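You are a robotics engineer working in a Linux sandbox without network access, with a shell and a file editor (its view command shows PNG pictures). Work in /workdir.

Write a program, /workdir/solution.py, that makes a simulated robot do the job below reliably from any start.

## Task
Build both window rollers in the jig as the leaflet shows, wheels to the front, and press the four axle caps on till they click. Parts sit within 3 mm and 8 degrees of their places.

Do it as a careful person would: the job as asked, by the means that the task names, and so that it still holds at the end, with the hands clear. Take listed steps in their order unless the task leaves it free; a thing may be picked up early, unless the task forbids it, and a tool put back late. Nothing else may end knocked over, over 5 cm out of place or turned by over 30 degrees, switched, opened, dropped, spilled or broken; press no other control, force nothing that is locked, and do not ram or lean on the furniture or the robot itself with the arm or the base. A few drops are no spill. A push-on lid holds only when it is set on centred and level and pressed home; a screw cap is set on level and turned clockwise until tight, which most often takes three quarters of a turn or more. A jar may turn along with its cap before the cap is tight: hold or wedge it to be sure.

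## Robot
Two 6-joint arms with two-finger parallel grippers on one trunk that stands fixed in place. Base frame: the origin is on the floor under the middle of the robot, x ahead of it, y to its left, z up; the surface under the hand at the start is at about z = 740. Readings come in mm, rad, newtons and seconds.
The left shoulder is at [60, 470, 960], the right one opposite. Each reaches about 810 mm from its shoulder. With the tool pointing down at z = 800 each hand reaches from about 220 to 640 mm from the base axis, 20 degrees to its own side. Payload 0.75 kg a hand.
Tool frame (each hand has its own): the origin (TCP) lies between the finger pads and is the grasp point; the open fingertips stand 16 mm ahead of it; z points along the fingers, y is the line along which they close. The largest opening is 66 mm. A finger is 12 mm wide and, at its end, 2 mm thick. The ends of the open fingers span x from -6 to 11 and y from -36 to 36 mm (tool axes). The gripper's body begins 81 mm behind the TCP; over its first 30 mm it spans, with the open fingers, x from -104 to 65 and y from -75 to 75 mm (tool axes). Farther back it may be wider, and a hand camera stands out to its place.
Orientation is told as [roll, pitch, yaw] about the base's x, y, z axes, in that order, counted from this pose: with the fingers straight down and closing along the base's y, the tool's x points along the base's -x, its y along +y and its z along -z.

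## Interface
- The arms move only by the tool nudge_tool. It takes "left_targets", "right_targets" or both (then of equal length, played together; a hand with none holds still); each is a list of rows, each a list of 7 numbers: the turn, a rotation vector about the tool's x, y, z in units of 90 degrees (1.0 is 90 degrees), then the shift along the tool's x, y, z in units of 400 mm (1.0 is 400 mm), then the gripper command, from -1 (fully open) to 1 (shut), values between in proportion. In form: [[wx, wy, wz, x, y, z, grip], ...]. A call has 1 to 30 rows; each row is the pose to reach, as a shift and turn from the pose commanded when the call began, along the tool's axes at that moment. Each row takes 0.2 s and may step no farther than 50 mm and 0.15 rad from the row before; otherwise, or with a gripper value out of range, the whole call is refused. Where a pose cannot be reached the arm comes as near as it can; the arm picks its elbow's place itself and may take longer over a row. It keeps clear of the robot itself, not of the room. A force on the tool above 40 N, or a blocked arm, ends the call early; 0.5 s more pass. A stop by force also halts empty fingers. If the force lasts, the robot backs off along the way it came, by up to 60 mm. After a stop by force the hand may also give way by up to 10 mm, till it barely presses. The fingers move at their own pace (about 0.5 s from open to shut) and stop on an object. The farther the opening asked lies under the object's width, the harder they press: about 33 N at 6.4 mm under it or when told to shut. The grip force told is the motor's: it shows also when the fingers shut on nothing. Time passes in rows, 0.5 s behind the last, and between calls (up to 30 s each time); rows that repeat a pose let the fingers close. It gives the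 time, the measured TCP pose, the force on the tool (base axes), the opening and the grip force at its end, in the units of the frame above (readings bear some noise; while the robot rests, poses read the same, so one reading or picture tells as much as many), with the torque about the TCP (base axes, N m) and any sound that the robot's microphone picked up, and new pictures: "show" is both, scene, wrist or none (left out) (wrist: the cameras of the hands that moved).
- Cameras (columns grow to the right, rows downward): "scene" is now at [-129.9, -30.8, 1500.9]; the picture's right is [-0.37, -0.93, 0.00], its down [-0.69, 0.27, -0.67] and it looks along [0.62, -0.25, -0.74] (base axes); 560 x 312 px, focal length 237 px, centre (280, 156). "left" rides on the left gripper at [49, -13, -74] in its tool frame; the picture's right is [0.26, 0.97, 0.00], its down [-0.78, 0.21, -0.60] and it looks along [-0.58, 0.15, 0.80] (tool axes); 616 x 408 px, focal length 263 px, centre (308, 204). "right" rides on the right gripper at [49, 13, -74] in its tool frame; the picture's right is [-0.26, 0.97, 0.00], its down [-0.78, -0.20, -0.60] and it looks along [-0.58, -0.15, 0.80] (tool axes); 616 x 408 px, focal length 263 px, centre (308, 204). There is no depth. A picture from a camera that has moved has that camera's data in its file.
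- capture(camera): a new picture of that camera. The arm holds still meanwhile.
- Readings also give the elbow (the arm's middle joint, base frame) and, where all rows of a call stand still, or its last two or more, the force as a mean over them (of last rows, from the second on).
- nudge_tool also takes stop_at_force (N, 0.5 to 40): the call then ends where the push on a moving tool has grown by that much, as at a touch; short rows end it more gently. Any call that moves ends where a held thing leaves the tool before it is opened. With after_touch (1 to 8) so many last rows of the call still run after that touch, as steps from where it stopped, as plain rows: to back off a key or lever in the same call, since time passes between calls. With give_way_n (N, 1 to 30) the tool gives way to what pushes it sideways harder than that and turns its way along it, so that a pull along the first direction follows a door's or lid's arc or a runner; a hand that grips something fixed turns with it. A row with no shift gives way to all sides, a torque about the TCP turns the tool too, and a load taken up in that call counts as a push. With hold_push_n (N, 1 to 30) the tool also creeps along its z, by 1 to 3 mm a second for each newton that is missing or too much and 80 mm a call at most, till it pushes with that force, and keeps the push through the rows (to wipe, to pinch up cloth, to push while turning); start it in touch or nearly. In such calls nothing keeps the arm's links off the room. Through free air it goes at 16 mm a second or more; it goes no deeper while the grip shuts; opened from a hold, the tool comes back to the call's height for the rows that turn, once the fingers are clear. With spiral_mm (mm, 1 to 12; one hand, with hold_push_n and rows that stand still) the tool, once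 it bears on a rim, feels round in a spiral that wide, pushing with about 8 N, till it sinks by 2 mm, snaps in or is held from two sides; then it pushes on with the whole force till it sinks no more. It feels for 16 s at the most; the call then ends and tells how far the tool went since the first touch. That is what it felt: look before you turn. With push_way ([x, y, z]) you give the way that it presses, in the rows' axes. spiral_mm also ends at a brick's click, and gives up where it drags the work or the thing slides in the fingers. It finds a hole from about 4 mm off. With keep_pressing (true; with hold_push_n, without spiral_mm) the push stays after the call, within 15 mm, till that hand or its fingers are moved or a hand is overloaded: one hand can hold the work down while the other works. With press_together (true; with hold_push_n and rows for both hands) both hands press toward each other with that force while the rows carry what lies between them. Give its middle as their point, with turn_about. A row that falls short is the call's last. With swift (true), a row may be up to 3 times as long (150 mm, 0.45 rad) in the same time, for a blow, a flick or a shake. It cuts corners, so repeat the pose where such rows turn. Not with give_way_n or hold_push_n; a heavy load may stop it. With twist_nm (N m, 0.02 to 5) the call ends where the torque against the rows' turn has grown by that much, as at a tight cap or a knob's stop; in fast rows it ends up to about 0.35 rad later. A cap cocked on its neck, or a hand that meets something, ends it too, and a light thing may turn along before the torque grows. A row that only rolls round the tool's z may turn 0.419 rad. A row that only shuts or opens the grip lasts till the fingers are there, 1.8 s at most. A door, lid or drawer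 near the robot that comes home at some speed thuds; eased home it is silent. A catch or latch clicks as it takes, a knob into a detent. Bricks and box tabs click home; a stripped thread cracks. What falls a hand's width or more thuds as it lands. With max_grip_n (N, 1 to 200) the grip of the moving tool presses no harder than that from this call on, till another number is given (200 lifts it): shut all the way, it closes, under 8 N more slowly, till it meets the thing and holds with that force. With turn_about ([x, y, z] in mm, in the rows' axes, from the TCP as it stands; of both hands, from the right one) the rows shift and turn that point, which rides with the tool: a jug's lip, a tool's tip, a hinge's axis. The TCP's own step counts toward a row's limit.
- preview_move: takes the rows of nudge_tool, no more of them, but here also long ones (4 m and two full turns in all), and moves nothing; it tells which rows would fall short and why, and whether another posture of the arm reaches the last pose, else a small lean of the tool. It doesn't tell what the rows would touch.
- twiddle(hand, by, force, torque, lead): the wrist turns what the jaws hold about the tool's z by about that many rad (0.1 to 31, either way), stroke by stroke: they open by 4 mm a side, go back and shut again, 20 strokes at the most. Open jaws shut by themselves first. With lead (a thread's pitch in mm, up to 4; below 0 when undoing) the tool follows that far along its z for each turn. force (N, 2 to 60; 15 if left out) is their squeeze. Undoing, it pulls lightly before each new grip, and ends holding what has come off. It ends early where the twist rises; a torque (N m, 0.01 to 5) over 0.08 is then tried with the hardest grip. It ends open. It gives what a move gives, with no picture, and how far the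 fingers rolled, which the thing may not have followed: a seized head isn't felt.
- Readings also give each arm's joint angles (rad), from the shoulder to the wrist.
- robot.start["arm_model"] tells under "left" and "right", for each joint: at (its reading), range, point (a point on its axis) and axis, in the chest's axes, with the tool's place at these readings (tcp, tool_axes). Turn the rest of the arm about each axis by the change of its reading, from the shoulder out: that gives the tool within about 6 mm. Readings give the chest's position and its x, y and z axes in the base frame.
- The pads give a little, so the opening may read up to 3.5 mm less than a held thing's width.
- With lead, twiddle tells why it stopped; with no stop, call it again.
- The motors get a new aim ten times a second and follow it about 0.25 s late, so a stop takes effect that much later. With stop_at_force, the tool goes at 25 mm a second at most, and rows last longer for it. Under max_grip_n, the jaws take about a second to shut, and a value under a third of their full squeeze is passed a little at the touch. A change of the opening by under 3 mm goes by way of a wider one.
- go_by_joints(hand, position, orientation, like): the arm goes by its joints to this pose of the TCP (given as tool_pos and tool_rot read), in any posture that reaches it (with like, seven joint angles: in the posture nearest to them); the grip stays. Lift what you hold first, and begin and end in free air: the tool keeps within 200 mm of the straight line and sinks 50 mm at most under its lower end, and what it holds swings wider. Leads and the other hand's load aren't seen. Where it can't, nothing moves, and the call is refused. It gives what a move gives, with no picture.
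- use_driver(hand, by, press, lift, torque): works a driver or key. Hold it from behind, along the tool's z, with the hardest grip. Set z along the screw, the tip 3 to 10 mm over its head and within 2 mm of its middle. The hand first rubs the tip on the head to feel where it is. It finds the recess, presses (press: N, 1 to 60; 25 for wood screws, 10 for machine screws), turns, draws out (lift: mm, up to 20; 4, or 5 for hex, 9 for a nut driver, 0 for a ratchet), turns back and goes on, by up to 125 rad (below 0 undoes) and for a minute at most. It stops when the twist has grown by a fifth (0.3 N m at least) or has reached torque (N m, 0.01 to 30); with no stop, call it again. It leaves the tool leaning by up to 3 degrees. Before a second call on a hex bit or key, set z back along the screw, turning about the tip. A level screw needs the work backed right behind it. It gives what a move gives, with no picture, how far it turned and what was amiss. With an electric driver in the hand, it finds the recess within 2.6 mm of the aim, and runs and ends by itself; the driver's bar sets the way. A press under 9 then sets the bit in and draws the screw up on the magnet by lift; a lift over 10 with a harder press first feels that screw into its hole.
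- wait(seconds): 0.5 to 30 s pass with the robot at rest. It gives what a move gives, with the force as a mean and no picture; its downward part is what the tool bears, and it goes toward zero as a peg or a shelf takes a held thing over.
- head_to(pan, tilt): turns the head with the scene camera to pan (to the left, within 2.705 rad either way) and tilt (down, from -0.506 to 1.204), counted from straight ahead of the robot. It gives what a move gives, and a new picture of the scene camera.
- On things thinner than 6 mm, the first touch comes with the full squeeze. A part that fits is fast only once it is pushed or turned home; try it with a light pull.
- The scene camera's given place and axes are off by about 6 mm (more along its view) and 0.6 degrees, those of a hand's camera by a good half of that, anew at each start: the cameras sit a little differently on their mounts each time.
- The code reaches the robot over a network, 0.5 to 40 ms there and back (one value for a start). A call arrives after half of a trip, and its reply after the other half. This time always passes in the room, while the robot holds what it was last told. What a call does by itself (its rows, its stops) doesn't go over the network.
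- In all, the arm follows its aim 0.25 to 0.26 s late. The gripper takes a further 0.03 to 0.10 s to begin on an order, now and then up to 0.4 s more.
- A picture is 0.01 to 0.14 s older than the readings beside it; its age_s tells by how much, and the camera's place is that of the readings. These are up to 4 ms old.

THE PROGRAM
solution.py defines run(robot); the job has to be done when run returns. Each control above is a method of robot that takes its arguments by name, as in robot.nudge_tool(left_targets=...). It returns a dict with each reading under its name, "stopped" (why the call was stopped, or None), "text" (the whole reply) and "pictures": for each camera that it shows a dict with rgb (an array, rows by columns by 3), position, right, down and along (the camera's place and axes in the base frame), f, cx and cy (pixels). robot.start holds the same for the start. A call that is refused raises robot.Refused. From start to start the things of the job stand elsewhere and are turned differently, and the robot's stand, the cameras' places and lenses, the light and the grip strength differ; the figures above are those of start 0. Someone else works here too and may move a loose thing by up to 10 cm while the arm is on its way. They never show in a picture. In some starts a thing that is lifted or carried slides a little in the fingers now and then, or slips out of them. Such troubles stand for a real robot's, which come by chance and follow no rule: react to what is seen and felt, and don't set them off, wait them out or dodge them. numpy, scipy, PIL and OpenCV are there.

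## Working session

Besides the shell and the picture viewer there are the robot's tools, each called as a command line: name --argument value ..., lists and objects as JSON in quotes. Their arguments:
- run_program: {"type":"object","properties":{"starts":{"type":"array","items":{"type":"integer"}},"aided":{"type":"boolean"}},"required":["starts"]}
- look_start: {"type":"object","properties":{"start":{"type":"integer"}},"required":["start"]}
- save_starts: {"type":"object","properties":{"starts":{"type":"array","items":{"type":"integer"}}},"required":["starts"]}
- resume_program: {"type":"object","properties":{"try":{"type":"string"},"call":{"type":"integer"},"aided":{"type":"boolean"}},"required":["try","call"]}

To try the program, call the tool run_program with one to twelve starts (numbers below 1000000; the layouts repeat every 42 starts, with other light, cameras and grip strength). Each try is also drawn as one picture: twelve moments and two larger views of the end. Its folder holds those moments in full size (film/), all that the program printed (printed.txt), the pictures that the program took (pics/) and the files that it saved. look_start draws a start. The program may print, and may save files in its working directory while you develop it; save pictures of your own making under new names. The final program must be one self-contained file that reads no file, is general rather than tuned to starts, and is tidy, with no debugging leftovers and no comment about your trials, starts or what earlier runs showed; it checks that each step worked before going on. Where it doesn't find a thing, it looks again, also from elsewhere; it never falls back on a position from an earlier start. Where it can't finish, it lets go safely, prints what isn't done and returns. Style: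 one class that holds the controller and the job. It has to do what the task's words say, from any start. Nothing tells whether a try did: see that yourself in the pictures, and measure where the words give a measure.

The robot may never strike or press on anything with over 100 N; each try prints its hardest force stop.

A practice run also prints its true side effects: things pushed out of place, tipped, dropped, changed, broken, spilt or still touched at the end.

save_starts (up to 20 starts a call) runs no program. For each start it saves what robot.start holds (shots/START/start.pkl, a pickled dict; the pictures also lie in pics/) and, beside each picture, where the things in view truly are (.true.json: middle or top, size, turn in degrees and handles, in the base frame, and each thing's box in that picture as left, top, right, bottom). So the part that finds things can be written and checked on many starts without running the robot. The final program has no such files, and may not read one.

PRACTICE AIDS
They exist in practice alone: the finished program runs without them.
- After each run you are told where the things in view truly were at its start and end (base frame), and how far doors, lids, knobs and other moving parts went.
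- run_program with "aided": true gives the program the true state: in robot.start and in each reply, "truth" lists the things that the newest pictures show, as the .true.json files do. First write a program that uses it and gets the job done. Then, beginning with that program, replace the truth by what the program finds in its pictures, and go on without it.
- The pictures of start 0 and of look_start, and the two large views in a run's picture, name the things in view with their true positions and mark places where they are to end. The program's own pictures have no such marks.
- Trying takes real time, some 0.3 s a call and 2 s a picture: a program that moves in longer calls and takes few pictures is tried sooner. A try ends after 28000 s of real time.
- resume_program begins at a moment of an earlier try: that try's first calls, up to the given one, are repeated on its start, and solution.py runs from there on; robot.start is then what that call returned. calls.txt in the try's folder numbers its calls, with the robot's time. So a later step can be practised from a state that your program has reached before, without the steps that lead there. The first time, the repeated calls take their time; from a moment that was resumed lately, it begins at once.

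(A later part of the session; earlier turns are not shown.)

```bash
cd /workdir && sed -n 1,380p src/job.py
```

```text
# The controller and the job.

# An arm's error has these parts: offsets of its joints, a shift of its shoulder, a twist of the tool that belongs to
# one posture alone, and a twist of the camera on its mount.
JOINTS, SHIFT, SLACK, CAMERA = slice(0, 6), slice(6, 9), slice(9, 15), slice(15, 21)
SLACK_SPREAD = np.array([0.7, 0.7, 0.7, 0.004, 0.004, 0.004])
ARM_SPREAD = np.r_[np.radians([1, 0.8, 0.8, 3, 2.5, 2.5]), 5, 4, 3, SLACK_SPREAD, 2.6, 2.6, 5, 0.005, 0.005, 0.005]

CARRY = 66.0  # The fingertips' height over the bench on their way.
OUTLOOKS = (((-60, 60), (-160, 60), (-170, 250), (-50, 210), (90, 290)),  # Where each hand looks, from the jig.
            ((-80, 0), (-160, -40), (-160, -180), (-10, -180)))
PLAINEST_FIRST = ('plate', 'wheel', 'spacer', 'cap', 'housing', 'jig')


def new_arm(name, slot):
    return SimpleNamespace(name=name, slot=slot, error=np.zeros(len(ARM_SPREAD)), calibrated=False, aim=None,
                           play=np.zeros((2, 6)), seen_from=np.zeros(6), parked=False, opening=WIDE, load=None)


class RollerBuilder:
    """Builds both rollers, with one Kalman filter over the arms' errors and the poses of all things.

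    A step that does not work out raises RuntimeError; the hand is then freed and the step planned anew.
    """

    def __init__(self, robot):
        self.robot, self.reading, self.chance = robot, robot.start, np.random.default_rng(0)
        self.arms = [new_arm(hand, slice(21 * k, 21 * k + 21)) for k, hand in enumerate(HANDS)]
        self.spread = np.diag(np.tile(ARM_SPREAD, 2) ** 2)
        self.things, self.jig, self.lost_at = [], None, np.array([400.0, 0.0, TABLE])
        self.clicks, self.mishaps, self.troubled, self.failed_grips = 0, 0, False, []

    # What is believed about the arms and the things.

    def joints(self, arm):
        return read_joints(self.reading, arm.name)

    def grip_width(self, arm):
        return self.reading[arm.name + '_grip_width']

    def tool(self, arm, q=None):
        """Where the tool truly is at these joint readings, or at the present ones."""
        pose = forward(arm.name, (self.joints(arm) if q is None else q) + arm.error[JOINTS])[0]
        return shifted(pose, arm.error[SLACK] + np.r_[arm.error[SHIFT], 0, 0, 0])

    def joints_for(self, arm, pose):
        """The joint readings at which the tool truly has this pose; NaN where it is too far."""
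        pose = shifted(pose, -arm.error[SLACK] - np.r_[arm.error[SHIFT], 0, 0, 0])
        return inverse(arm.name, pose) - arm.error[JOINTS]

    def posture(self, arm, pose):
        q = self.joints_for(arm, pose)
        if not np.isfinite(q).all():
            raise RuntimeError('the %s arm cannot reach' % arm.name)
        return q

    def mount(self, arm):
        twist = arm.error[CAMERA]
        return MOUNT[arm.name] @ frame(turn(twist[3:]), twist[:3])

    def place_view(self, arm, view):
        """Notes in a view what takes poses from base axes back to its camera's axes."""
        view.back = np.linalg.inv(self.tool(arm) @ self.mount(arm))

    def new_thing(self, kind, shape, pose, spread, holder=None, on=None):
        size = len(self.spread)
        self.spread = np.pad(self.spread, (0, 6))
        thing = SimpleNamespace(kind=kind, shape=shape, slot=slice(size, size + 6), seat=None, misses=0, score=0.0)
        self.believe(thing, pose, spread, holder, on)
        return thing

    def believe(self, thing, pose, spread, holder=None, on=None):
        """Starts afresh with a thing's pose: in the tool's axes if it has a holder, tied to the thing it is on."""
        thing.pose, thing.holder = pose, holder
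        tie = lever(pose[:3, 3] - on.pose[:3, 3]) if on else np.zeros((6, 6))
        self.spread[thing.slot] = tie @ self.spread[(on or thing).slot]
        self.spread[:, thing.slot] = self.spread[:, (on or thing).slot] @ tie.T
        self.loosen(thing, spread)

    def loosen(self, thing, spread):
        """Grows less sure of a thing's pose or an arm's error."""
        self.spread[thing.slot, thing.slot] += np.diag(np.square(spread))

    def learn(self, fit):
        """The filter's update from one fit."""
        gain = self.spread @ fit.slopes.T @ np.linalg.inv(fit.expected)
        self.spread = self.spread - gain @ (fit.expected - fit.spread) @ gain.T
        self.spread = (self.spread + self.spread.T) / 2
        step = gain @ fit.twist
        for arm in self.arms:
            arm.error = arm.error + step[arm.slot]
        for thing in self.things:
            thing.pose = shifted(thing.pose, step[thing.slot])

    def forget(self, thing):
        self.things = [other for other in self.things if other is not thing]

    def lose(self, thing, pose):
        """Gives up a thing, which is to be sought anew around this pose."""
        self.forget(thing)
        self.lost_at = np.r_[pose[:2, 3], TABLE + 15]

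    def is_loose(self, thing):
        return thing is not self.jig and not thing.seat and not thing.holder

    def missing(self, kind):
        return sum(thing.kind == kind for thing in self.things) < (4 if kind in ('wheel', 'cap') else 2)

    def reliefs(self, without=None):
        placed = [(thing.shape, thing.pose) for thing in self.things if not thing.holder and thing is not without]
        return relief(placed + [(BENCH, self.jig.pose if self.jig else flat(470, -100, TABLE))])

    # Seeing.

    def picture(self, arm):
        """A new picture of the hand's camera; what was learnt about the last posture alone fades."""
        self.drive(arm, [arm.aim], show='wrist')
        view, q = prepare(self.reading['pictures'][arm.name]), self.joints(arm)
        view.mask = finger_mask(view, self.mount(arm), self.grip_width(arm))
        kept = 0.99 * np.exp(-np.linalg.norm((q - arm.seen_from) * (2, 2, 2, 1, 1, 1)) / 1.5)
        slack = slice(arm.slot.start + SLACK.start, arm.slot.start + SLACK.stop)
        arm.error[SLACK] *= kept
        self.spread[slack] *= kept
        self.spread[:, slack] *= kept
        self.spread[slack, slack] += np.diag((1 - kept ** 2) * SLACK_SPREAD ** 2)
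        arm.seen_from = q
        self.place_view(arm, view)
        return view

    def expect(self, arm, thing):
        """A thing's pose in the camera's axes, and how it changes with everything that is uncertain."""
        slopes, own, eye = np.zeros((6, len(self.spread))), np.zeros((6, len(arm.error))), self.mount(arm)
        if not thing.holder:
            q, point = self.joints(arm), thing.pose[:3, 3]
            tool = self.tool(arm, q)
            eye = tool @ eye
            own[:, JOINTS] = jacobian(arm.name, q + arm.error[JOINTS], point)
            own[:, SHIFT], own[:, SLACK] = np.eye(6, 3), lever(point - tool[:3, 3])
        pose, back = np.linalg.inv(eye) @ thing.pose, twist_axes(eye[:3, :3].T)
        slopes[:, thing.slot] = back
        slopes[:, arm.slot] = -back @ own - np.pad(lever(pose[:3, 3]), ((0, 0), (CAMERA.start, 0)))
        return pose, slopes

    def hiding(self, arm, view, thing):
        """The shapes that may hide a thing, with their poses in the camera's axes."""
        places = [(other, (np.linalg.inv(self.mount(arm)) if other.holder else view.back) @ other.pose)
                  for other in [thing] + self.things]
        way = places[0][1][:3, 3] / np.linalg.norm(places[0][1][:3, 3])
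        return [(other.shape, place) for other, place in places
                if other is not thing and (other is not self.jig or self.is_loose(thing))
                and np.linalg.norm(np.cross(place[:3, 3], way)) < thing.shape.radius + other.shape.radius + 10]

    def in_view(self, arm, view, thing):
        pose = view.back @ thing.pose
        return (np.linalg.norm(pose[:3, 3]) < (560 if thing is self.jig else 450)
                and visible_edges(view, thing.shape, pose, self.hiding(arm, view, thing), 4.0).share > 0.2)

    def sight(self, arm, view, thing, start=None):
        """Matches a thing in a picture, by a search or from a start; the fit tells whether it is good."""
        pose, slopes = self.expect(arm, thing)
        spread = slopes @ self.spread @ slopes.T + bias(thing.shape, pose)
        if start is None:
            fit = match(view, thing.shape, pose, spread, self.hiding(arm, view, thing), thing.kind != 'fingers')
        else:
            fit = refine(view, thing.shape, pose, spread, twist_between(pose, start), self.hiding(arm, view, thing))
        if fit:
            fit.slopes, fit.expected, fit.good = slopes, spread, fit.score > 0.38 and fit.surprise < 6
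        return fit

    def locate(self, arm, view, things):
        """Matches still things as one shape, which is harder to mistake than any of them, for the camera's pose."""
        sets = [visible_edges(view, thing.shape, view.back @ thing.pose, self.hiding(arm, view, thing), 0.01, False)
                for thing in things]
        middle = np.vstack([edges.points for edges in sets]).mean(0)
        pose, slopes = self.expect(arm, things[0])
        slopes, scene, pose = lever(middle - pose[:3, 3]) @ slopes, merged(sets, middle), frame(np.eye(3), middle)
        spread = slopes @ self.spread @ slopes.T + np.diag(np.repeat([0.3, 0.002], 3) ** 2)
        fit = match(view, scene, pose, spread, tries=3)
        if fit and fit.score < 0.6:
            other = match(view, scene, pose, spread + np.diag(np.repeat([4, 0.02], 3) ** 2), tries=3)
            if other and other.score > max(0.5, fit.score + 0.08):
                self.loosen(arm, 0.5 * ARM_SPREAD)
                fit = other
        return fit.pose @ np.linalg.inv(pose) @ view.back if fit and fit.score > 0.45 else None

    def recognise(self, arm, view, thing, start):
        """The fit of a known thing; one that is free to move is given up for a better fit close by."""
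        fit = None if start is None else self.sight(arm, view, thing, start)
        if not fit or not fit.good or fit.score < 0.55:
            fit = self.sight(arm, view, thing)
        if fit and not thing.seat and not thing.holder:
            doubt = doubt_on_bench(view, thing.kind, 3)
            rival = match(view, thing.shape, fit.pose, doubt, self.hiding(arm, view, thing))
            if rival and rival.score > max(0.5, fit.score + 0.04 if fit.good else 0):
                turning = 0.05 if len(thing.shape.boxes) else 0
                self.loosen(thing, [5, 5, 4, 0.1, 0.1, 0.1] if is_fallen(thing) else [5, 5, 0, 0, 0, turning])
                fit = self.sight(arm, view, thing, rival.pose)
        return fit

    def look(self, arm, view=None):
        """Matches all things near the camera, and looks for those that are missing."""
        view = view or self.picture(arm)
        shown = [thing for thing in self.things if not thing.holder and self.in_view(arm, view, thing)]
        shown.sort(key=lambda thing: PLAINEST_FIRST.index(thing.kind))
        back = self.locate(arm, view, shown) if len(shown) > 1 else None
        for thing in self.things:
            thing.score = 0.0
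        for thing in shown + ([arm.load] if arm.load else []):
            fit = self.recognise(arm, view, thing, None if back is None or thing.holder else back @ thing.pose)
            if fit and fit.good:
                self.learn(fit)
                thing.misses, thing.score = 0, fit.score
            elif fit and fit.edges.share > 0.6:
                thing.misses += 1
        self.things = [thing for thing in self.things if thing.misses < 2 or not self.is_loose(thing)]
        self.place_view(arm, view)
        for thing in sorted(filter(self.is_loose, self.things), key=lambda thing: (thing.shape.radius, thing.score)):
            if any(other is not thing and not other.holder and overlaps(other, thing) for other in self.things):
                self.forget(thing)
        self.discover(arm, view, [kind for kind in KINDS if self.missing(kind)])
        return view

    def is_bare(self, places):
        return lookup(self.reliefs().fair, map_cells(places)) == 0

    def bench_in(self, view, cell):
        """A grid on the bench, its pixels, and which of them show; notes the wood's colour in the view."""
        (near, far), (right, left) = BENCH_AREA
        grid = np.moveaxis(np.mgrid[near:far:cell, right:left:cell, 5:6], 0, -1)[:, :, 0]
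        places, eye = apply(self.jig.pose, grid), np.linalg.inv(view.back @ self.jig.pose)[:3, 3]
        points = apply(view.back, places)
        pixels = project(view, points)
        shown = (points[..., 2] > 20) & (pixels > 0).all(-1) & (pixels < view.size - 1).all(-1)
        shown &= ~lookup(view.mask, pixels) & (np.linalg.norm(points, axis=-1) < min(560, 2.2 * eye[2]))
        coarse = grid[::5, ::5]
        hidden = covered(BENCH, eye, coarse.reshape(-1, 3), 0).reshape(coarse.shape[:2])
        shown &= ~hidden.repeat(5, 0).repeat(5, 1)[:len(grid), :grid.shape[1]]
        bare = shown & self.is_bare(places)
        view.wood = np.median(lookup(view.colour, pixels[bare]) if bare.any() else view.colour[~view.mask], 0)
        return places, pixels, shown

    def discover(self, arm, view, kinds, cell=1.5):
        """Adds the parts of these kinds that stand on the bench, in the picture, where nothing was known to be."""
        if not kinds:
            return
        back = view.back
        places, pixels, usable = self.bench_in(view, cell)
        for kind in kinds:
            usable &= self.is_bare(places)
            if usable.sum() < 1000:
                return
            yaws = np.arange(0, np.pi, max(0.13, 5 / SHAPES[kind].radius)) if KINDS[kind].turns <= 2 else [0.0]
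            fits = [best_way_round(view, kind, back @ flat(*places[at][:2], TABLE, yaw), 3.0)
                    for at, yaw in patches(view, pixels, usable, kind, cell, yaws)]
            for fit in sorted(filter(None, fits), key=lambda fit: -fit.score):
                if fit.score > 0.53 and fit.edges.share > 0.65 and self.missing(kind):
                    self.add(arm, view, kind, fit)

    def add(self, arm, view, kind, fit):
        """Takes a thing that was found standing on the bench into the filter, and gives it if it agrees with it."""
        pose, eye = np.linalg.inv(view.back) @ fit.pose, np.linalg.inv(view.back)[:3, 3]
        place = eye + (pose[:3, 3] - eye) * (TABLE - eye[2]) / (pose[2, 3] - eye[2])
        turning = 0.001 if kind in ('wheel', 'cap') else 0.1
        thing = self.new_thing(kind, SHAPES[kind], flat(*place, yaw_of(pose)), [30, 30, 0.1, 0.001, 0.001, turning])
        self.things.append(thing)
        fit = self.sight(arm, view, thing, fit.pose)
        if not fit or not fit.good or any(overlaps(other, thing) for other in self.things[:-1] if not other.holder):
            self.forget(thing)
            return None
        self.learn(fit)
        thing.score = fit.score
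        self.place_view(arm, view)
        return thing

    def clue(self, arm, view, kind):
        """Notes in a view the edges and colours that no known thing explains, and where a part may then be."""
        _, pixels, shown = self.bench_in(view, 1.5)
        plain, bench = np.ones(view.mask.shape, np.float32), np.zeros(view.mask.shape, np.uint8)
        view.tint = tint(view, kind) * ~view.mask
        for thing in filter(lambda thing: not thing.holder, self.things):
            edges = visible_edges(view, thing.shape, view.back @ thing.pose, self.hiding(arm, view, thing), 1.0)
            for pixel in edges.pixels.round().astype(int):
                cv2.circle(plain, pixel.tolist(), 2, 0.25, -1)
            if edges.count and thing.kind == kind:
                cv2.fillConvexPoly(view.tint, cv2.convexHull(edges.pixels.round().astype(np.int32)), 0.0)
        bench[tuple(pixels[shown].astype(int).T[::-1])] = 1
        size = SHAPES[kind].radius ** 0.5 * view.f / (np.linalg.inv(view.back)[2, 3] - TABLE)
        blob = cv2.GaussianBlur(view.tint, (0, 0), size) - cv2.GaussianBlur(view.tint, (0, 0), 4 * size)
        view.odds = (np.maximum(blob, 0).astype(float) ** 2 + 1e-6) * cv2.dilate(bench, np.ones((7, 7)))
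        novel = view.fields[1] * np.maximum(plain, cv2.dilate(view.tint, np.ones((5, 5)))) * ~view.mask
        view.novel = [blurred(novel, blur) for blur in (0.5 * size, 0.25 * size, 0.8)]
        return view

    # Moving the arms.

    def call(self, name, **arguments):
        """Works a control, keeps its reply and counts the caps that are heard to snap on or to pop off."""
        try:
            self.reading = getattr(self.robot, name)(**arguments)
        except self.robot.Refused as refusal:
            raise RuntimeError(str(refusal)) from refusal
        for sounds in re.findall('heard:.*', self.reading['text']):
            self.clicks += sounds.count('snap') - sounds.count('pop')

    def sync(self, arm):
        """Goes by the joints to where the arm is, after which its aim is known exactly."""
        q = self.joints(arm)
        pose, like = forward(arm.name, q)[0], np.insert(q * SENSE[arm.name], 2, 0)
        self.call('go_by_joints', hand=arm.name, position=pose[:3, 3].tolist(), like=like.tolist(),
                  orientation=Rotation.from_matrix(pose[:3, :3] @ DOWN).as_euler('xyz').tolist())
        arm.aim = q

    def drive(self, arm, aims, **options):
        """Sends joint aims as rows."""
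        for first in range(0, len(aims), 20):
            batch = np.array(aims[first:first + 20])
            steps = np.linalg.inv(forward(arm.name, arm.aim)[0]) @ forward(arm.name, batch)[0]
            rows = np.c_[turn_of(steps[:, :3, :3]) / (np.pi / 2), steps[:, :3, 3] / 400,
                         np.full(len(batch), 1 - 2 * arm.opening / WIDE)]
            self.call('nudge_tool', **{arm.name + '_targets': rows.tolist()}, **options)
            arm.aim = batch[-1]
            if self.reading['stopped'] or 'out of reach' in self.reading['text']:
                arm.aim = self.joints(arm)
                raise RuntimeError('the %s arm was stopped: %s' % (arm.name, self.reading['stopped'] or 'out of reach'))

    def glide(self, arm, aims, pace=40.0):
        """Eases the aim along a path of joint aims, at up to pace millimetres a row."""
        aims = np.vstack([arm.aim, aims])
        poses = forward(arm.name, aims)[0]
        shifts = np.linalg.norm(np.diff(poses[:, :3, 3], axis=0), axis=1) / pace
        turns = np.linalg.norm(turn_of(poses[1:, :3, :3] @ np.swapaxes(poses[:-1, :3, :3], 1, 2)), axis=1) / 0.125
        length = np.r_[0, np.cumsum(np.max([shifts, turns, np.abs(np.diff(aims, axis=0)).max(1) / 0.2], 0) + 1e-9)]
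        count = int(length[-1]) + 4
        speeds = np.minimum(1, 0.4 * np.arange(1, count + 1)) * np.r_[np.ones(count - 3), 0.6, 0.25, 0.05]
        marks = np.r_[np.cumsum(speeds) / speeds.sum(), 1] * length[-1]
        self.drive(arm, np.stack([np.interp(marks, length, column) for column in aims.T], 1))

    def follow(self, arm, path, pace=40.0, free=True):
        """Leads the joints' readings along a path, aiming past it by the friction, which is learnt in free air."""
        ahead, back = friction_lag(arm.name, path[1:])
        ways, lag = np.diff(path, axis=0), path[0] - arm.aim
        lags = np.where(ways > 1e-6, ahead + arm.play[0], np.where(ways < -1e-6, back + arm.play[1], lag))
        self.glide(arm, np.stack([path[:-1] - lags, path[1:] - lags], 1).reshape(-1, 6), pace)
        if free:
            surprise = np.clip(self.joints(arm) - path[-1], -0.008, 0.008) * (0.8, 0.8, 0.8, 0.3, 0.3, 0.3)
            arm.play = np.clip(arm.play + surprise * [ways[-1] > 1e-6, ways[-1] < -1e-6], -0.02, 0.02)

    def slide(self, arm, point, goal, wrist=None, pace=15.0, free=True):
        """Takes a point of the tool straight to a goal by the three large joints; the wrist goes to its angles."""
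        q = self.joints(arm)
        start, path = carried(self.tool(arm, q), point), [q]
        count = 1 + int(np.linalg.norm(goal - start) / 12)
        for share in np.arange(1, count + 1) / count:
            q = np.r_[q[:3], path[0][3:] + (0 if wrist is None else share * (wrist - path[0][3:]))]
            for _ in range(3):
                now = carried(self.tool(arm, q), point)
                slopes = jacobian(arm.name, q + arm.error[JOINTS], now)[:3, :3]
                q = q + np.r_[np.linalg.solve(slopes, start + share * (goal - start) - now), 0, 0, 0]
            path.append(q)
        if not 0.3 < q[2] < 3:
            raise RuntimeError('the %s arm cannot reach' % arm.name)
        self.follow(arm, np.array(path), pace, free)

    def poise(self, arm, goal, height, point=TIP, level_at=None):
        """Brings the tool over a pose, turned so that it will have that pose's axes at the height level_at."""
        wrist = self.posture(arm, raised(goal, height if level_at is None else level_at))[3:]
        self.slide(arm, point, carried(goal, point) + height * UP, wrist)

    def miss(self, arm, goal, height, point):
        """How far a point of the tool is from that height over its goal."""
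        return carried(goal, point) + height * UP - carried(self.tool(arm), point)

    def sink(self, arm, goal, height, point, pace=8.0, free=True):
        """Takes a point of the tool to that height over its goal, and tells at which height it has come to rest."""
        self.slide(arm, point, carried(goal, point) + height * UP, pace=pace, free=free)
        return -self.miss(arm, goal, 0, point)[2]

    def rise(self, arm, height):
```

```bash
cd /workdir && sed -n 381,900p src/job.py
```

```text
        """Lifts the fingertips straight to this height over the bench; the tool keeps its axes if the arm lets it."""
        tool = self.tool(arm)
        tip = carried(tool, TIP)
        lift = TABLE + height - tip[2]
        q = self.joints_for(arm, raised(tool, lift))
        if lift > 1:
            self.slide(arm, TIP, tip + lift * UP, q[3:] if q[2] > 0.43 else None, free=False)

    def set_opening(self, arm, opening):
        """Moves the fingers, and tells how far apart they stop."""
        arm.opening = min(opening, WIDE)
        self.drive(arm, [arm.aim] * 3)
        return self.grip_width(arm)

    def routes(self, arm, goal):
        """Joint paths to a posture, low ones first; those that keep a load level come before the others."""
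        start, share = self.joints(arm), np.linspace(0, 1, 41)
        first, last = self.tool(arm, start), self.tool(arm, goal)
        swing = np.arctan2(last[1, 1], last[0, 1]) - np.arctan2(first[1, 1], first[0, 1])
        bump = np.minimum(1, 1.6 * np.sin(np.pi * share))
        for back, lift in ((0, 0), (0, 30), (0, 70), (60, 30), (0, 130), (120, 70), (0, 200)):
            way = ramp(share, 0.1, 0.9) if lift > 30 or back else share
            for angle in swing + np.array([0, -2, 2]) * np.pi:
                rest = turn_of(about(2, -angle) @ last[:3, :3] @ first[:3, :3].T)
                rots = about(2, way * angle) @ Rotation.from_rotvec(np.outer(way, rest)).as_matrix() @ first[:3, :3]
                line = first[:3, 3] + np.outer(way, last[:3, 3] - first[:3, 3]) + np.outer(bump, (-back, 0, lift))
                path = self.joints_for(arm, frame(rots, line))
                if np.isfinite(awkwardness(path[1:-1])).all() and np.abs(np.diff(path, axis=0)).max() < 0.3:
                    yield path
            yield start + np.outer(way, goal - start) + np.outer(bump, [0, -lift - back, 1.5 * back, 0, 0, 0]) / 550

    def fly(self, arm, goal, parking=False):
        """Moves to a posture by the clearest route, after the other arm has made room."""
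        for other in self.arms:
            if other is not arm and not other.parked and not parking:
                self.park(other)
        maps, own = self.reliefs(), finger_points(self.grip_width(arm))
        if arm.load:
            own = np.vstack([own, apply(arm.load.pose, arm.load.shape.points[::5])])
        best, fewest = None, np.inf
        for path in self.routes(arm, goal):
            tools = self.tool(arm, path)
            points = np.concatenate([apply(tools, own), body_points(arm.name, path, tools)], 1)
            gaps, narrows = clearance(maps.fair, points), (clearance(maps.wide, points) < 10).sum()
            if gaps.min() > min(6, gaps[0] - 1, gaps[-1] - 1) and narrows < fewest:
                best, fewest = path, narrows
            if fewest == 0:
                break
        if best is None:
            raise RuntimeError('no clear way for the %s arm' % arm.name)
        arm.parked = False
        self.follow(arm, best)
        arm.parked = parking

    def park(self, arm):
        rest = inverse(arm.name, frame(DOWN, SHOULDER[arm.name] + (270, 0, 70)))
        self.fly(arm, np.r_[rest[:5], np.clip(self.joints(arm)[5], -2, 2)], parking=True)

    # Planning.

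    def costs(self, arm, kind, holds, poses, maps, seated=False):
        """For each pose of a part and each grip (held so): the least cost over its symmetry, and that tool pose.

        All grips are listed twice, for the wrist rolled either way, since a load stays level while it keeps to one.
        """
        facts = KINDS[kind]
        spins = flat(0, 0, 0, np.arange(facts.turns) * 2 * np.pi / facts.turns)
        tools = poses[:, None, None] @ spins @ holds[:, None]
        openings = np.array([grip.width + 5 if seated else grip.opening for grip in facts.grips])
        q = self.joints_for(arm, tools)
        cost = np.maximum(awkwardness(q), awkwardness(self.joints_for(arm, raised(tools, CARRY))))
        for some in np.array_split(np.argwhere(np.isfinite(cost)), 1 + cost.size // 8000):
            at = tuple(some.T)
            fingers = apply(tools[at], finger_points(openings[at[1]]))
            body = np.concatenate([body_points(arm.name, q[at], tools[at]),
                                   apply(raised(tools[at], 30), finger_points(WIDE)[::3])], 1)
            clear = (clearance(maps.close, fingers) > 0) & (clearance(maps.fair, body) > 5)
            narrow = 0.5 * (clearance(maps.fair, fingers) < 0) + 1.5 * (clearance(maps.wide, body) < 9)
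            cost[at] += np.where(clear, narrow, np.inf)
        cost += 4 * ramp(-tools[..., 2, 0], 0.3, 0.8)  # A camera under the hand sees little.
        cost = np.hstack([cost + 0.4 * np.fmax(0, side * q[..., 5]) for side in (-1, 1)])
        best = cost.argmin(2)[..., None, None, None]
        return cost.min(2), np.take_along_axis(np.hstack([tools, tools]), best, 2)[:, :, 0]

    def free_spots(self, part, maps):
        """Poses on the bench where a part can be put down to be taken anew."""
        x, y, yaw = np.mgrid[-195:50:30, -225:260:30, 0:2 * np.pi / KINDS[part.kind].turns:np.pi / 6].reshape(3, -1)
        spots = self.jig.pose @ flat(x, y, 0, yaw)
        points = apply(spots, part.shape.points[::4] * (1, 1, 0))
        on_bench = (points[..., :2] - self.jig.pose[:2, 3] > np.array(BENCH_AREA)[:, 0] + 22).all((1, 2))
        return spots[on_bench & (clearance(maps.wide, points) > -2)]

    def distrust(self, grip):
        """A cost for being like the grips that have failed in this step, which grows faster with each failure."""
        likeness = sum(np.exp(-np.linalg.norm(grip.pose - bad.pose) / 5)
                       for bad in self.failed_grips if bad.width == grip.width)
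        return likeness * max(1, likeness)

    def plan(self, kind, parts, seats):
        """The cheapest next move of a part: straight to a seat, or to a spot from which it can get there."""
        facts, maps, plans = KINDS[kind], self.reliefs(parts[0] if is_fallen(parts[0]) else None), []
        extra = np.tile([grip.cost + self.distrust(grip) for grip in facts.grips], 2)
        final = extra + np.tile([np.inf if grip.lean > STEEP else 0 for grip in facts.grips], 2)
        holds = np.array([grip.pose for grip in facts.grips])
        rests = np.array([tipped(SHAPES[kind], grip) for grip in facts.grips]) @ holds
        sources = np.array([part.pose for part in parts])
        goals = raised(np.array([seat_pose(seat) for seat in seats]), facts.release)
        takes = [self.costs(arm, kind, holds, sources, maps) for arm in self.arms]
        puts = [self.costs(arm, kind, holds, goals, maps, seated=True) for arm in self.arms]

        def consider(cost, hand, part, grip, tool, seat=None):
            arm, way = self.arms[hand], (2 * facts.grips)[grip]
            plans.append(SimpleNamespace(cost=cost + 0.3 * arm.parked, arm=arm, part=parts[part], grip=way, seat=seat,
                                         take=np.linalg.inv(sources[part]) @ takes[hand][1][part, grip],
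                                         put=tool, goal=tool @ np.linalg.inv(way.pose)))

        for hand in (0, 1):
            total = takes[hand][0][:, None] + puts[hand][0] + final
            part, seat, grip = np.unravel_index(total.argmin(), total.shape)
            consider(total.min(), hand, part, grip, puts[hand][1][seat, grip], seats[seat])
        if min(plan.cost for plan in plans) > 3:
            for part in range(len(parts)):
                maps = self.reliefs(parts[part])
                spots = self.free_spots(parts[part], maps)
                stops = [self.costs(arm, kind, rests, spots, maps) for arm in self.arms]
                onward = np.min([(stop[0] + put[0].min(0) + final).min(1) for stop, put in zip(stops, puts)], 0)
                for hand in (0, 1):
                    total = takes[hand][0][part] + stops[hand][0] + extra + np.minimum(onward, 20)[:, None] + 1.5
                    spot, grip = np.unravel_index(total.argmin(), total.shape)
                    consider(total.min(), hand, part, grip, stops[hand][1][spot, grip])
        best = min(plans, key=lambda plan: plan.cost)
        if not np.isfinite(best.cost):
            self.lose(parts[0], sources[0])
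            raise RuntimeError('no way to take a %s' % kind)
        return best

    # Finding the jig and the parts.

    def vantage(self, arm, point, distance):
        """The best clear posture from which to see a point about that far beyond the fingers, if there is one."""
        rots = leaning(*np.mgrid[0:2 * np.pi:np.pi / 12, 0.1:0.75:0.1].reshape(2, -1))
        tools = frame(rots, point - rots @ (-0.2 * distance, 0, distance))
        q = self.joints_for(arm, tools)
        cost = awkwardness(q) + 0.3 * np.abs(q - self.joints(arm)).sum(1) + 4 * (1 + rots[:, 2, 2])
        q, tools, cost = (each[np.isfinite(cost)] for each in (q, tools, cost))
        points = np.concatenate([apply(tools, finger_points(WIDE)), body_points(arm.name, q, tools)], 1)
        cost[clearance(self.reliefs().wide, points) < 20] = np.inf
        return q[cost.argmin()] if np.isfinite(cost).any() else None

    def look_at(self, arm, point, distance):
        """Takes a picture of a point from about that far beyond the fingers, if the arm can."""
        q = self.vantage(arm, point, distance)
        if q is None:
            return None
        arm.opening = WIDE
        self.fly(arm, q)
        view = self.picture(arm)
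        if not arm.calibrated:
            self.calibrate(arm, view)
        return view

    def calibrate(self, arm, view):
        """Finds the camera's place on the hand from how it sees the open fingers."""
        fingers = self.new_thing('fingers', finger_shape(WIDE), np.eye(4), [0.2, 0.2, 0.3, 0.002, 0.002, 0.002], arm)
        fit = self.sight(arm, view, fingers)
        if fit and fit.good:
            self.learn(fit)
            arm.calibrated = True
            view.mask = finger_mask(view, self.mount(arm), WIDE)
            self.place_view(arm, view)

    def find_jig(self, view, around, step, spread):
        """The best fit of the jig in a picture, sought from a grid of places."""
        axes = twist_axes(view.back[:3, :3])
        fits = [match(view, SHAPES['jig'], view.back @ around @ flat(x, y, 0), axes @ np.diag(spread) ** 2 @ axes.T)
                for x, y in step * np.mgrid[-1:2, -2:3].reshape(2, -1).T]
        return max((fit for fit in fits if fit and fit.edges.share > 0.5 and fit.score > 0.42),
                   key=lambda fit: fit.score, default=None)

    def spot_jig(self):
        """Finds roughly where the jig stands, which tells where the bench and the leaflet are."""
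        for x, y in ((560, 20), (510, -70), (510, 70)):
            for arm in self.arms:
                view = self.look_at(arm, np.array([x, y, TABLE]), 290)
                fit = view and self.find_jig(view, flat(530, 0, TABLE), 65, [18, 18, 10, 0.05, 0.05, 0.06])
                if fit:
                    self.jig = SimpleNamespace(pose=flat(*(np.linalg.inv(view.back) @ fit.pose)[:2, 3], TABLE))
                    self.look(arm, view)
                    return
        raise RuntimeError('the jig was not found')

    def measure_jig(self):
        """Measures the jig from near by, with a camera whose place is known from the parts around it."""
        rough = self.jig.pose
        for distance in (170, 140, 220):
            for arm in sorted(self.arms, key=lambda arm: arm.parked):
                view = self.look_at(arm, rough[:3, 3], distance)
                fit = view and self.find_jig(self.look(arm, view), rough, 14, [7, 7, 1.5, 0.006, 0.006, 0.03])
                jig = fit and fit.score > 0.5 and self.add(arm, view, 'jig', fit)
                if jig:
                    self.jig = jig
                    return
        raise RuntimeError('the jig could not be measured')

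    def survey(self):
        """Finds the parts and the jig, and brings both cameras into agreement with them."""
        self.spread, self.things, self.jig = np.diag(np.tile(ARM_SPREAD, 2) ** 2), [], None
        for arm in self.arms:
            arm.error, arm.calibrated = np.zeros_like(arm.error), False
            self.sync(arm)
        self.spot_jig()
        for arm, spots in zip(self.arms, OUTLOOKS):
            for x, y in spots:
                view = self.look_at(arm, self.jig.pose[:3, 3] + (x, y, 0), 220)
                if view:
                    self.look(arm, view)
        self.measure_jig()

    def inspect(self, spot, distance):
        """Looks at a spot with the nearer hand; lists that arm with its view, or nothing if neither gets there."""
        for arm in sorted(self.arms, key=lambda arm: np.linalg.norm(spot - SHOULDER[arm.name]) + 150 * arm.parked):
            view = self.look_at(arm, spot, distance)
            if view:
                return [(arm, self.look(arm, view))]
        return []

    def hunt(self, kind, spot):
        """Looks at a spot from several sides for a part that has fallen and may lie any way up."""
        seen, shape = [], SHAPES[kind]
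        for shift, distance in (((0, 0, 0), 170), ((-25, 30, 0), 110), ((-25, -30, 0), 130)):
            if self.missing(kind):
                seen += self.inspect(spot + shift + self.chance.normal(0, 5, 3), distance)
        if seen and self.missing(kind):
            clues = [self.clue(arm, view, kind) for arm, view in seen]
            pose = unearth(clues, shape, self.things, self.reliefs().close, self.chance)
            if pose is not None:
                if KINDS[kind].two_faced and pose[2, 2] < 0.5 * pose[0, 2]:
                    pose = pose @ frame(about(0, np.pi), shape.height * UP)
                self.things.append(self.new_thing(kind, shape, pose, [1.5, 1.5, 2, 0.06, 0.06, 0.06], on=self.jig))

    def search(self, kind):
        """Looks over the bench until no part of a kind is missing: for one that stands, then for a fallen one."""
        middle = self.jig.pose[:3, 3]
        spots = [self.lost_at, middle + 15 * UP] + [middle + (x, y, 0) for side in OUTLOOKS for x, y in side]
        spots.sort(key=lambda spot: np.linalg.norm(spot - self.lost_at))
        for spot in spots:
            if self.missing(kind):
                self.inspect(spot, 200)
        for spot in spots:
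            self.hunt(kind, spot)

    # Taking a part.

    def confirm(self, arm, part):
        """Looks at a loose part before it is taken, and makes sure which way round it lies."""
        view = self.look(arm)
        fit = best_way_round(view, part.kind, view.back @ part.pose, 1.0)
        seen = fit and part.score and any(thing is part for thing in self.things)
        if not seen or abs(yaw_of(np.linalg.inv(view.back @ part.pose) @ fit.pose)) > 1:
            self.lose(part, part.pose)
            self.discover(arm, view, [part.kind])
            raise RuntimeError('a %s is not where it was seen' % part.kind)

    def straddle(self, arm, goal, leeway):
        """Lowers the open fingers to a pose, within their own plane, and tells whether they have come near enough."""
        up = UP - goal[2, 1] * goal[:3, 1]
        over = {height: frame(goal[:3, :3], goal[:3, 3] + height * (up / up[2] - UP)) for height in (17, 11)}
        self.poise(arm, over[17], 17, level_at=0)
        self.sink(arm, over[11], 11, TIP)
        for height in (0.3, 0, 0):
            if self.sink(arm, goal, height, TIP, free=False) < 1.3:
                break
        axes = np.array([np.cross(goal[:3, 1], up), goal[:3, 1], up])
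        return (np.abs(axes @ self.miss(arm, goal, -0.3, TIP)) < leeway * np.array([2.0, 2.5, 1.7])).all()

    def pick(self, plan):
        arm, part, grip = plan.arm, plan.part, plan.grip
        arm.opening = WIDE
        self.fly(arm, self.posture(arm, raised(part.pose @ plan.take, CARRY)))
        self.confirm(arm, part)
        self.poise(arm, part.pose @ plan.take, 32)
        self.confirm(arm, part)
        self.set_opening(arm, grip.opening)
        for leeway in (1.0, 1.2, 1.6):
            goal = part.pose @ plan.take
            if self.straddle(arm, goal, leeway):
                break
            self.spread[arm.slot, arm.slot][SLACK, SLACK] += np.diag([2, 2, 2, 0, 0, 0])
            self.look(arm)
        else:
            raise RuntimeError('the fingers did not get down to the %s' % part.kind)
        width = self.set_opening(arm, 0)
        if not max(grip.width - 4.5, 0.4) < width < grip.width + 2:
            raise RuntimeError('the %s is not in the fingers' % part.kind)
        held = np.linalg.inv(self.tool(arm)) @ part.pose
        held[1, 3] -= carried(held @ plan.take, TIP)[1]  # The fingers centre it as they shut.
        self.believe(part, held, [0.8, 0.4, 0.6, 0.02, 0.03, 0.03], arm)
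        arm.load, arm.load_width, arm.source = part, width, goal
        self.rise(arm, max(40, tip_height(goal) + 25))
        self.look_holding(arm)

    def holds(self, arm):
        return self.grip_width(arm) > arm.load_width - min(4, arm.load_width / 2)

    def look_holding(self, arm):
        """Looks at the load and what lies under it; a load that has slid in the fingers is sought anew."""
        load = arm.load
        self.loosen(load, [0.3, 0.1, 0.3, 0.005, 0.01, 0.005])
        view = self.look(arm)
        if not self.holds(arm):
            raise RuntimeError('the %s slipped out' % load.kind)
        if not load.score:
            self.loosen(load, [2.5, 0.5, 2.5, 0.05, 0.15, 0.05])
            self.look(arm, view)
        if not load.score:
            raise RuntimeError('the %s cannot be seen in the fingers' % load.kind)

    # Putting it down.

    def goal_of(self, plan):
        """The tool's pose with its load at the target, as both are believed to be now."""
        target, held = seat_pose(plan.seat) if plan.seat else plan.goal, plan.part.pose
        return spun(target, plan.put @ held, plan.part.kind) @ np.linalg.inv(held)

    def lower(self, plan, height, free=False):
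        """Takes the load to that height over its target, and tells at which height it has come to rest."""
        return self.sink(plan.arm, self.goal_of(plan), height, plan.part.pose[:3, 3], 4, free)

    def align(self, plan, entry):
        """Brings the load to just over its entry, by sight."""
        arm, part = plan.arm, plan.part
        for _ in range(4):
            self.poise(arm, self.goal_of(plan), entry + 11, part.pose[:3, 3], entry)
            self.look_holding(arm)
            goal = raised(self.goal_of(plan), entry)
            gap = twist_between(self.tool(arm, np.r_[self.posture(arm, goal)[:3], self.joints(arm)[3:]]), goal)
            if np.linalg.norm(gap[3:]) < max(0.6 / part.shape.radius, 0.012):
                break
        self.lower(plan, entry + 6.5, free=True)
        self.look_holding(arm)
        self.lower(plan, entry + 2.5, free=True)

    def press(self, arm, point, clicks):
        """Presses straight down with a point of the tool, harder and harder, until there have been so many clicks."""
        q, rest = self.joints(arm), arm.aim
        give = -jacobian(arm.name, q + arm.error[JOINTS], carried(self.tool(arm), point))[2] / 1000 / STIFFNESS
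        for force in (4, 7, 10, 13, 16, 20):
            if self.clicks < clicks:
                self.glide(arm, [rest + force * give], 6)
        self.glide(arm, [0.65 * rest + 0.35 * arm.aim], 15)
        return self.clicks >= clicks

    def insert(self, plan, leeway):
        """Lowers the load into its seat, and tells whether it got there, but for this share of its way in."""
        facts, clicks, point = KINDS[plan.part.kind], self.clicks + 1, plan.part.pose[:3, 3]
        for target in (max(facts.entry - 5.5, facts.release - 1), facts.release - 1.5, facts.release - 1.5):
            height = self.lower(plan, target)
            aside = np.linalg.norm(self.miss(plan.arm, self.goal_of(plan), 0, point)[:2])
            threaded = plan.part.kind == 'plate' and height < facts.entry - 5  # Lifted off, it would jam on the axles.
            if not threaded and (height > facts.entry - 0.6 or aside > 2.6):
                return False
            if plan.part.kind == 'cap':
                return self.press(plan.arm, point, clicks)
            if height + max(0, aside - 1.2) < facts.home + leeway * (facts.entry - facts.home):
                return True
        return threaded

    def release(self, plan):
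        """Lets go and looks; fingers that reach in between the wheels and the wall open little, lest they wedge."""
        arm, part = plan.arm, plan.part
        fingers = apply(self.tool(arm), finger_points(plan.grip.width + 5))
        deep = plan.seat and part.kind == 'spacer' and clearance(self.reliefs().close, fingers) < 0.5
        part.pose, part.seat, arm.load = self.tool(arm) @ part.pose, plan.seat, None
        if plan.seat:
            self.believe(part, seated_pose(part), [0.7, 0.7, 2.5, 0.04, 0.04, 0.02], on=plan.seat.on)
        else:
            self.believe(part, flat(*part.pose[:2, 3], TABLE, yaw_of(part.pose)), [1.5, 1.5, 0.1, 0.001, 0.001, 0.03])
        self.set_opening(arm, arm.load_width + 3.3 if deep else plan.grip.width + 5)
        if plan.grip.lean > STEEP:  # The part stands on its edge, and may lean on a finger.
            self.slide(arm, TIP, carried(self.tool(arm), TIP - (0, 0, 16)), free=False)
        self.rise(arm, CARRY)
        self.set_opening(arm, WIDE)
        return self.look(arm)

    def put_on_bench(self, plan):
        if clearance(self.reliefs().fair, apply(plan.goal, plan.part.shape.points)) < -2:
            raise RuntimeError('something lies where the %s was to be put down' % plan.part.kind)
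        self.poise(plan.arm, self.goal_of(plan), 12, plan.part.pose[:3, 3], 0)
        self.lower(plan, 1)
        self.lower(plan, -2)
        self.release(plan)

    def put_in_seat(self, plan):
        for leeway in (0, 0.1, 0.2, 0.3):
            self.align(plan, KINDS[plan.part.kind].entry)
            if self.insert(plan, leeway) and self.holds(plan.arm):
                self.check_seat(plan.arm, self.release(plan), plan.part)
                return
        raise RuntimeError('the %s does not go in' % plan.part.kind)

    def place(self, plan):
        arm = plan.arm
        self.rise(arm, CARRY)
        self.fly(arm, self.posture(arm, raised(plan.put, min(CARRY, CARRY + 8 - tip_height(plan.put)))))
        self.look_holding(arm)
        if plan.seat:
            self.put_in_seat(plan)
        else:
            self.put_on_bench(plan)

    def sits(self, arm, view, part):
        """Whether a part shows in its seat, or a cap has clicked and stayed; if not, it is where it was last seen."""
        seen = part.pose
        self.believe(part, seated_pose(part), [0.5, 0.5, 0.3, 0.004, 0.004, 0.01], on=part.seat.on)
        if part.kind == 'cap':
            if self.clicks >= sum(thing.kind == 'cap' and not self.is_loose(thing) for thing in self.things):
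                return True
        else:
            fit = self.sight(arm, view, part)
            if fit and fit.surprise < 4 and fit.score > max(0.38, part.score - 0.12):
                self.learn(fit)
                return True
        self.believe(part, seen, [2, 2, 3, 0.06, 0.06, 0.04], on=part.seat.on)
        return False

    def check_seat(self, arm, view, part):
        """Makes sure that a part sits, from elsewhere too if need be; one that does not is to be taken anew."""
        for distance in (70, 110, None):
            if self.sits(arm, view, part):
                return
            other = distance and self.look_at(arm, seated_pose(part)[:3, 3], distance)
            view = self.look(arm, other) if other else view
        part.seat = None
        if not part.score:
            self.lose(part, part.pose)
        raise RuntimeError('the %s does not sit right' % part.kind)

    def has_landed(self, part, seat):
        """Whether a part that has fallen sits in this seat."""
        if is_near(part, seat):
            for arm, view in self.inspect(part.pose[:3, 3], 70):
                part.seat = seat
                if not self.sits(arm, view, part):
                    part.seat = None
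        return part.seat is seat

    # The job.

    def free_hand(self, arm):
        """After a mishap: puts a load back where it was taken, and gets the hand up and open."""
        load, arm.load = arm.load, None
        if load:
            self.lose(load, self.tool(arm) @ load.pose)
            if self.set_opening(arm, 0) > 1.2:
                self.rise(arm, CARRY + 12)
                self.fly(arm, self.posture(arm, raised(arm.source, CARRY)))
                self.poise(arm, arm.source, 12, level_at=0)
                self.sink(arm, arm.source, 0, TIP, 4, free=False)
                self.lose(load, arm.source)
        self.set_opening(arm, self.grip_width(arm) + 6)
        self.rise(arm, CARRY + 12)
        self.set_opening(arm, WIDE)
        self.sync(arm)

    def attempt(self, step, *arguments):
        """Takes a step with free hands, and tells whether it worked."""
        try:
            for arm in self.arms:
                if self.troubled and not arm.parked:
                    self.free_hand(arm)
            self.troubled = False
            step(*arguments)
        except (RuntimeError, ValueError, cv2.error) as mishap:
            print('That did not work:', mishap)
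            self.troubled, self.mishaps = True, self.mishaps + 1
        return not self.troubled

    def insist(self, step, *arguments):
        """Attempts a step up to three times, and tells whether it worked."""
        return any(self.attempt(step, *arguments) for _ in range(3))

    def move_part(self, kind, seats):
        """Takes one part of a kind, a fallen one first, to one of these seats or to a better place for that."""
        self.search(kind)
        parts = [thing for thing in self.things if thing.kind == kind and self.is_loose(thing)]
        if not parts:
            raise RuntimeError('no %s was found' % kind)
        parts = list(filter(is_fallen, parts))[:1] or parts
        if any(self.has_landed(parts[0], seat) for seat in seats):
            return
        plan = self.plan(kind, parts, seats)
        self.failed_grips.append(plan.grip)
        self.pick(plan)
        self.place(plan)
        self.failed_grips.pop()

    def fill(self, kind):
        """One step of the leaflet: a part of this kind goes to each of its seats. Tells how many stay empty."""
        facts, self.mishaps, self.failed_grips = KINDS[kind], 0, []
        seats = [SimpleNamespace(on=thing, pose=pose) for thing in self.things
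                 if thing.kind == facts.on and not self.is_loose(thing) for pose in facts.seats]
        for _ in range(4 * len(seats) + 8):
            if seats and self.mishaps < 10:
                self.attempt(self.move_part, kind, seats)
            seats = [seat for seat in seats if not any(thing.seat is seat for thing in self.things)]
        return len(seats)

    def assemble(self):
        """Follows the leaflet as far as it can, and tells how far that is."""
        if not self.insist(self.survey):
            return 'Not done: the jig was not found, so nothing is built.'
        for kind in KINDS:
            empty = self.fill(kind)
            if empty:
                return 'Not done: %d of the %ss, and all that comes after them in the leaflet.' % (empty, kind)
        return 'Both rollers are built.'

    def build(self):
        outcome = self.assemble()
        for arm in self.arms:
```

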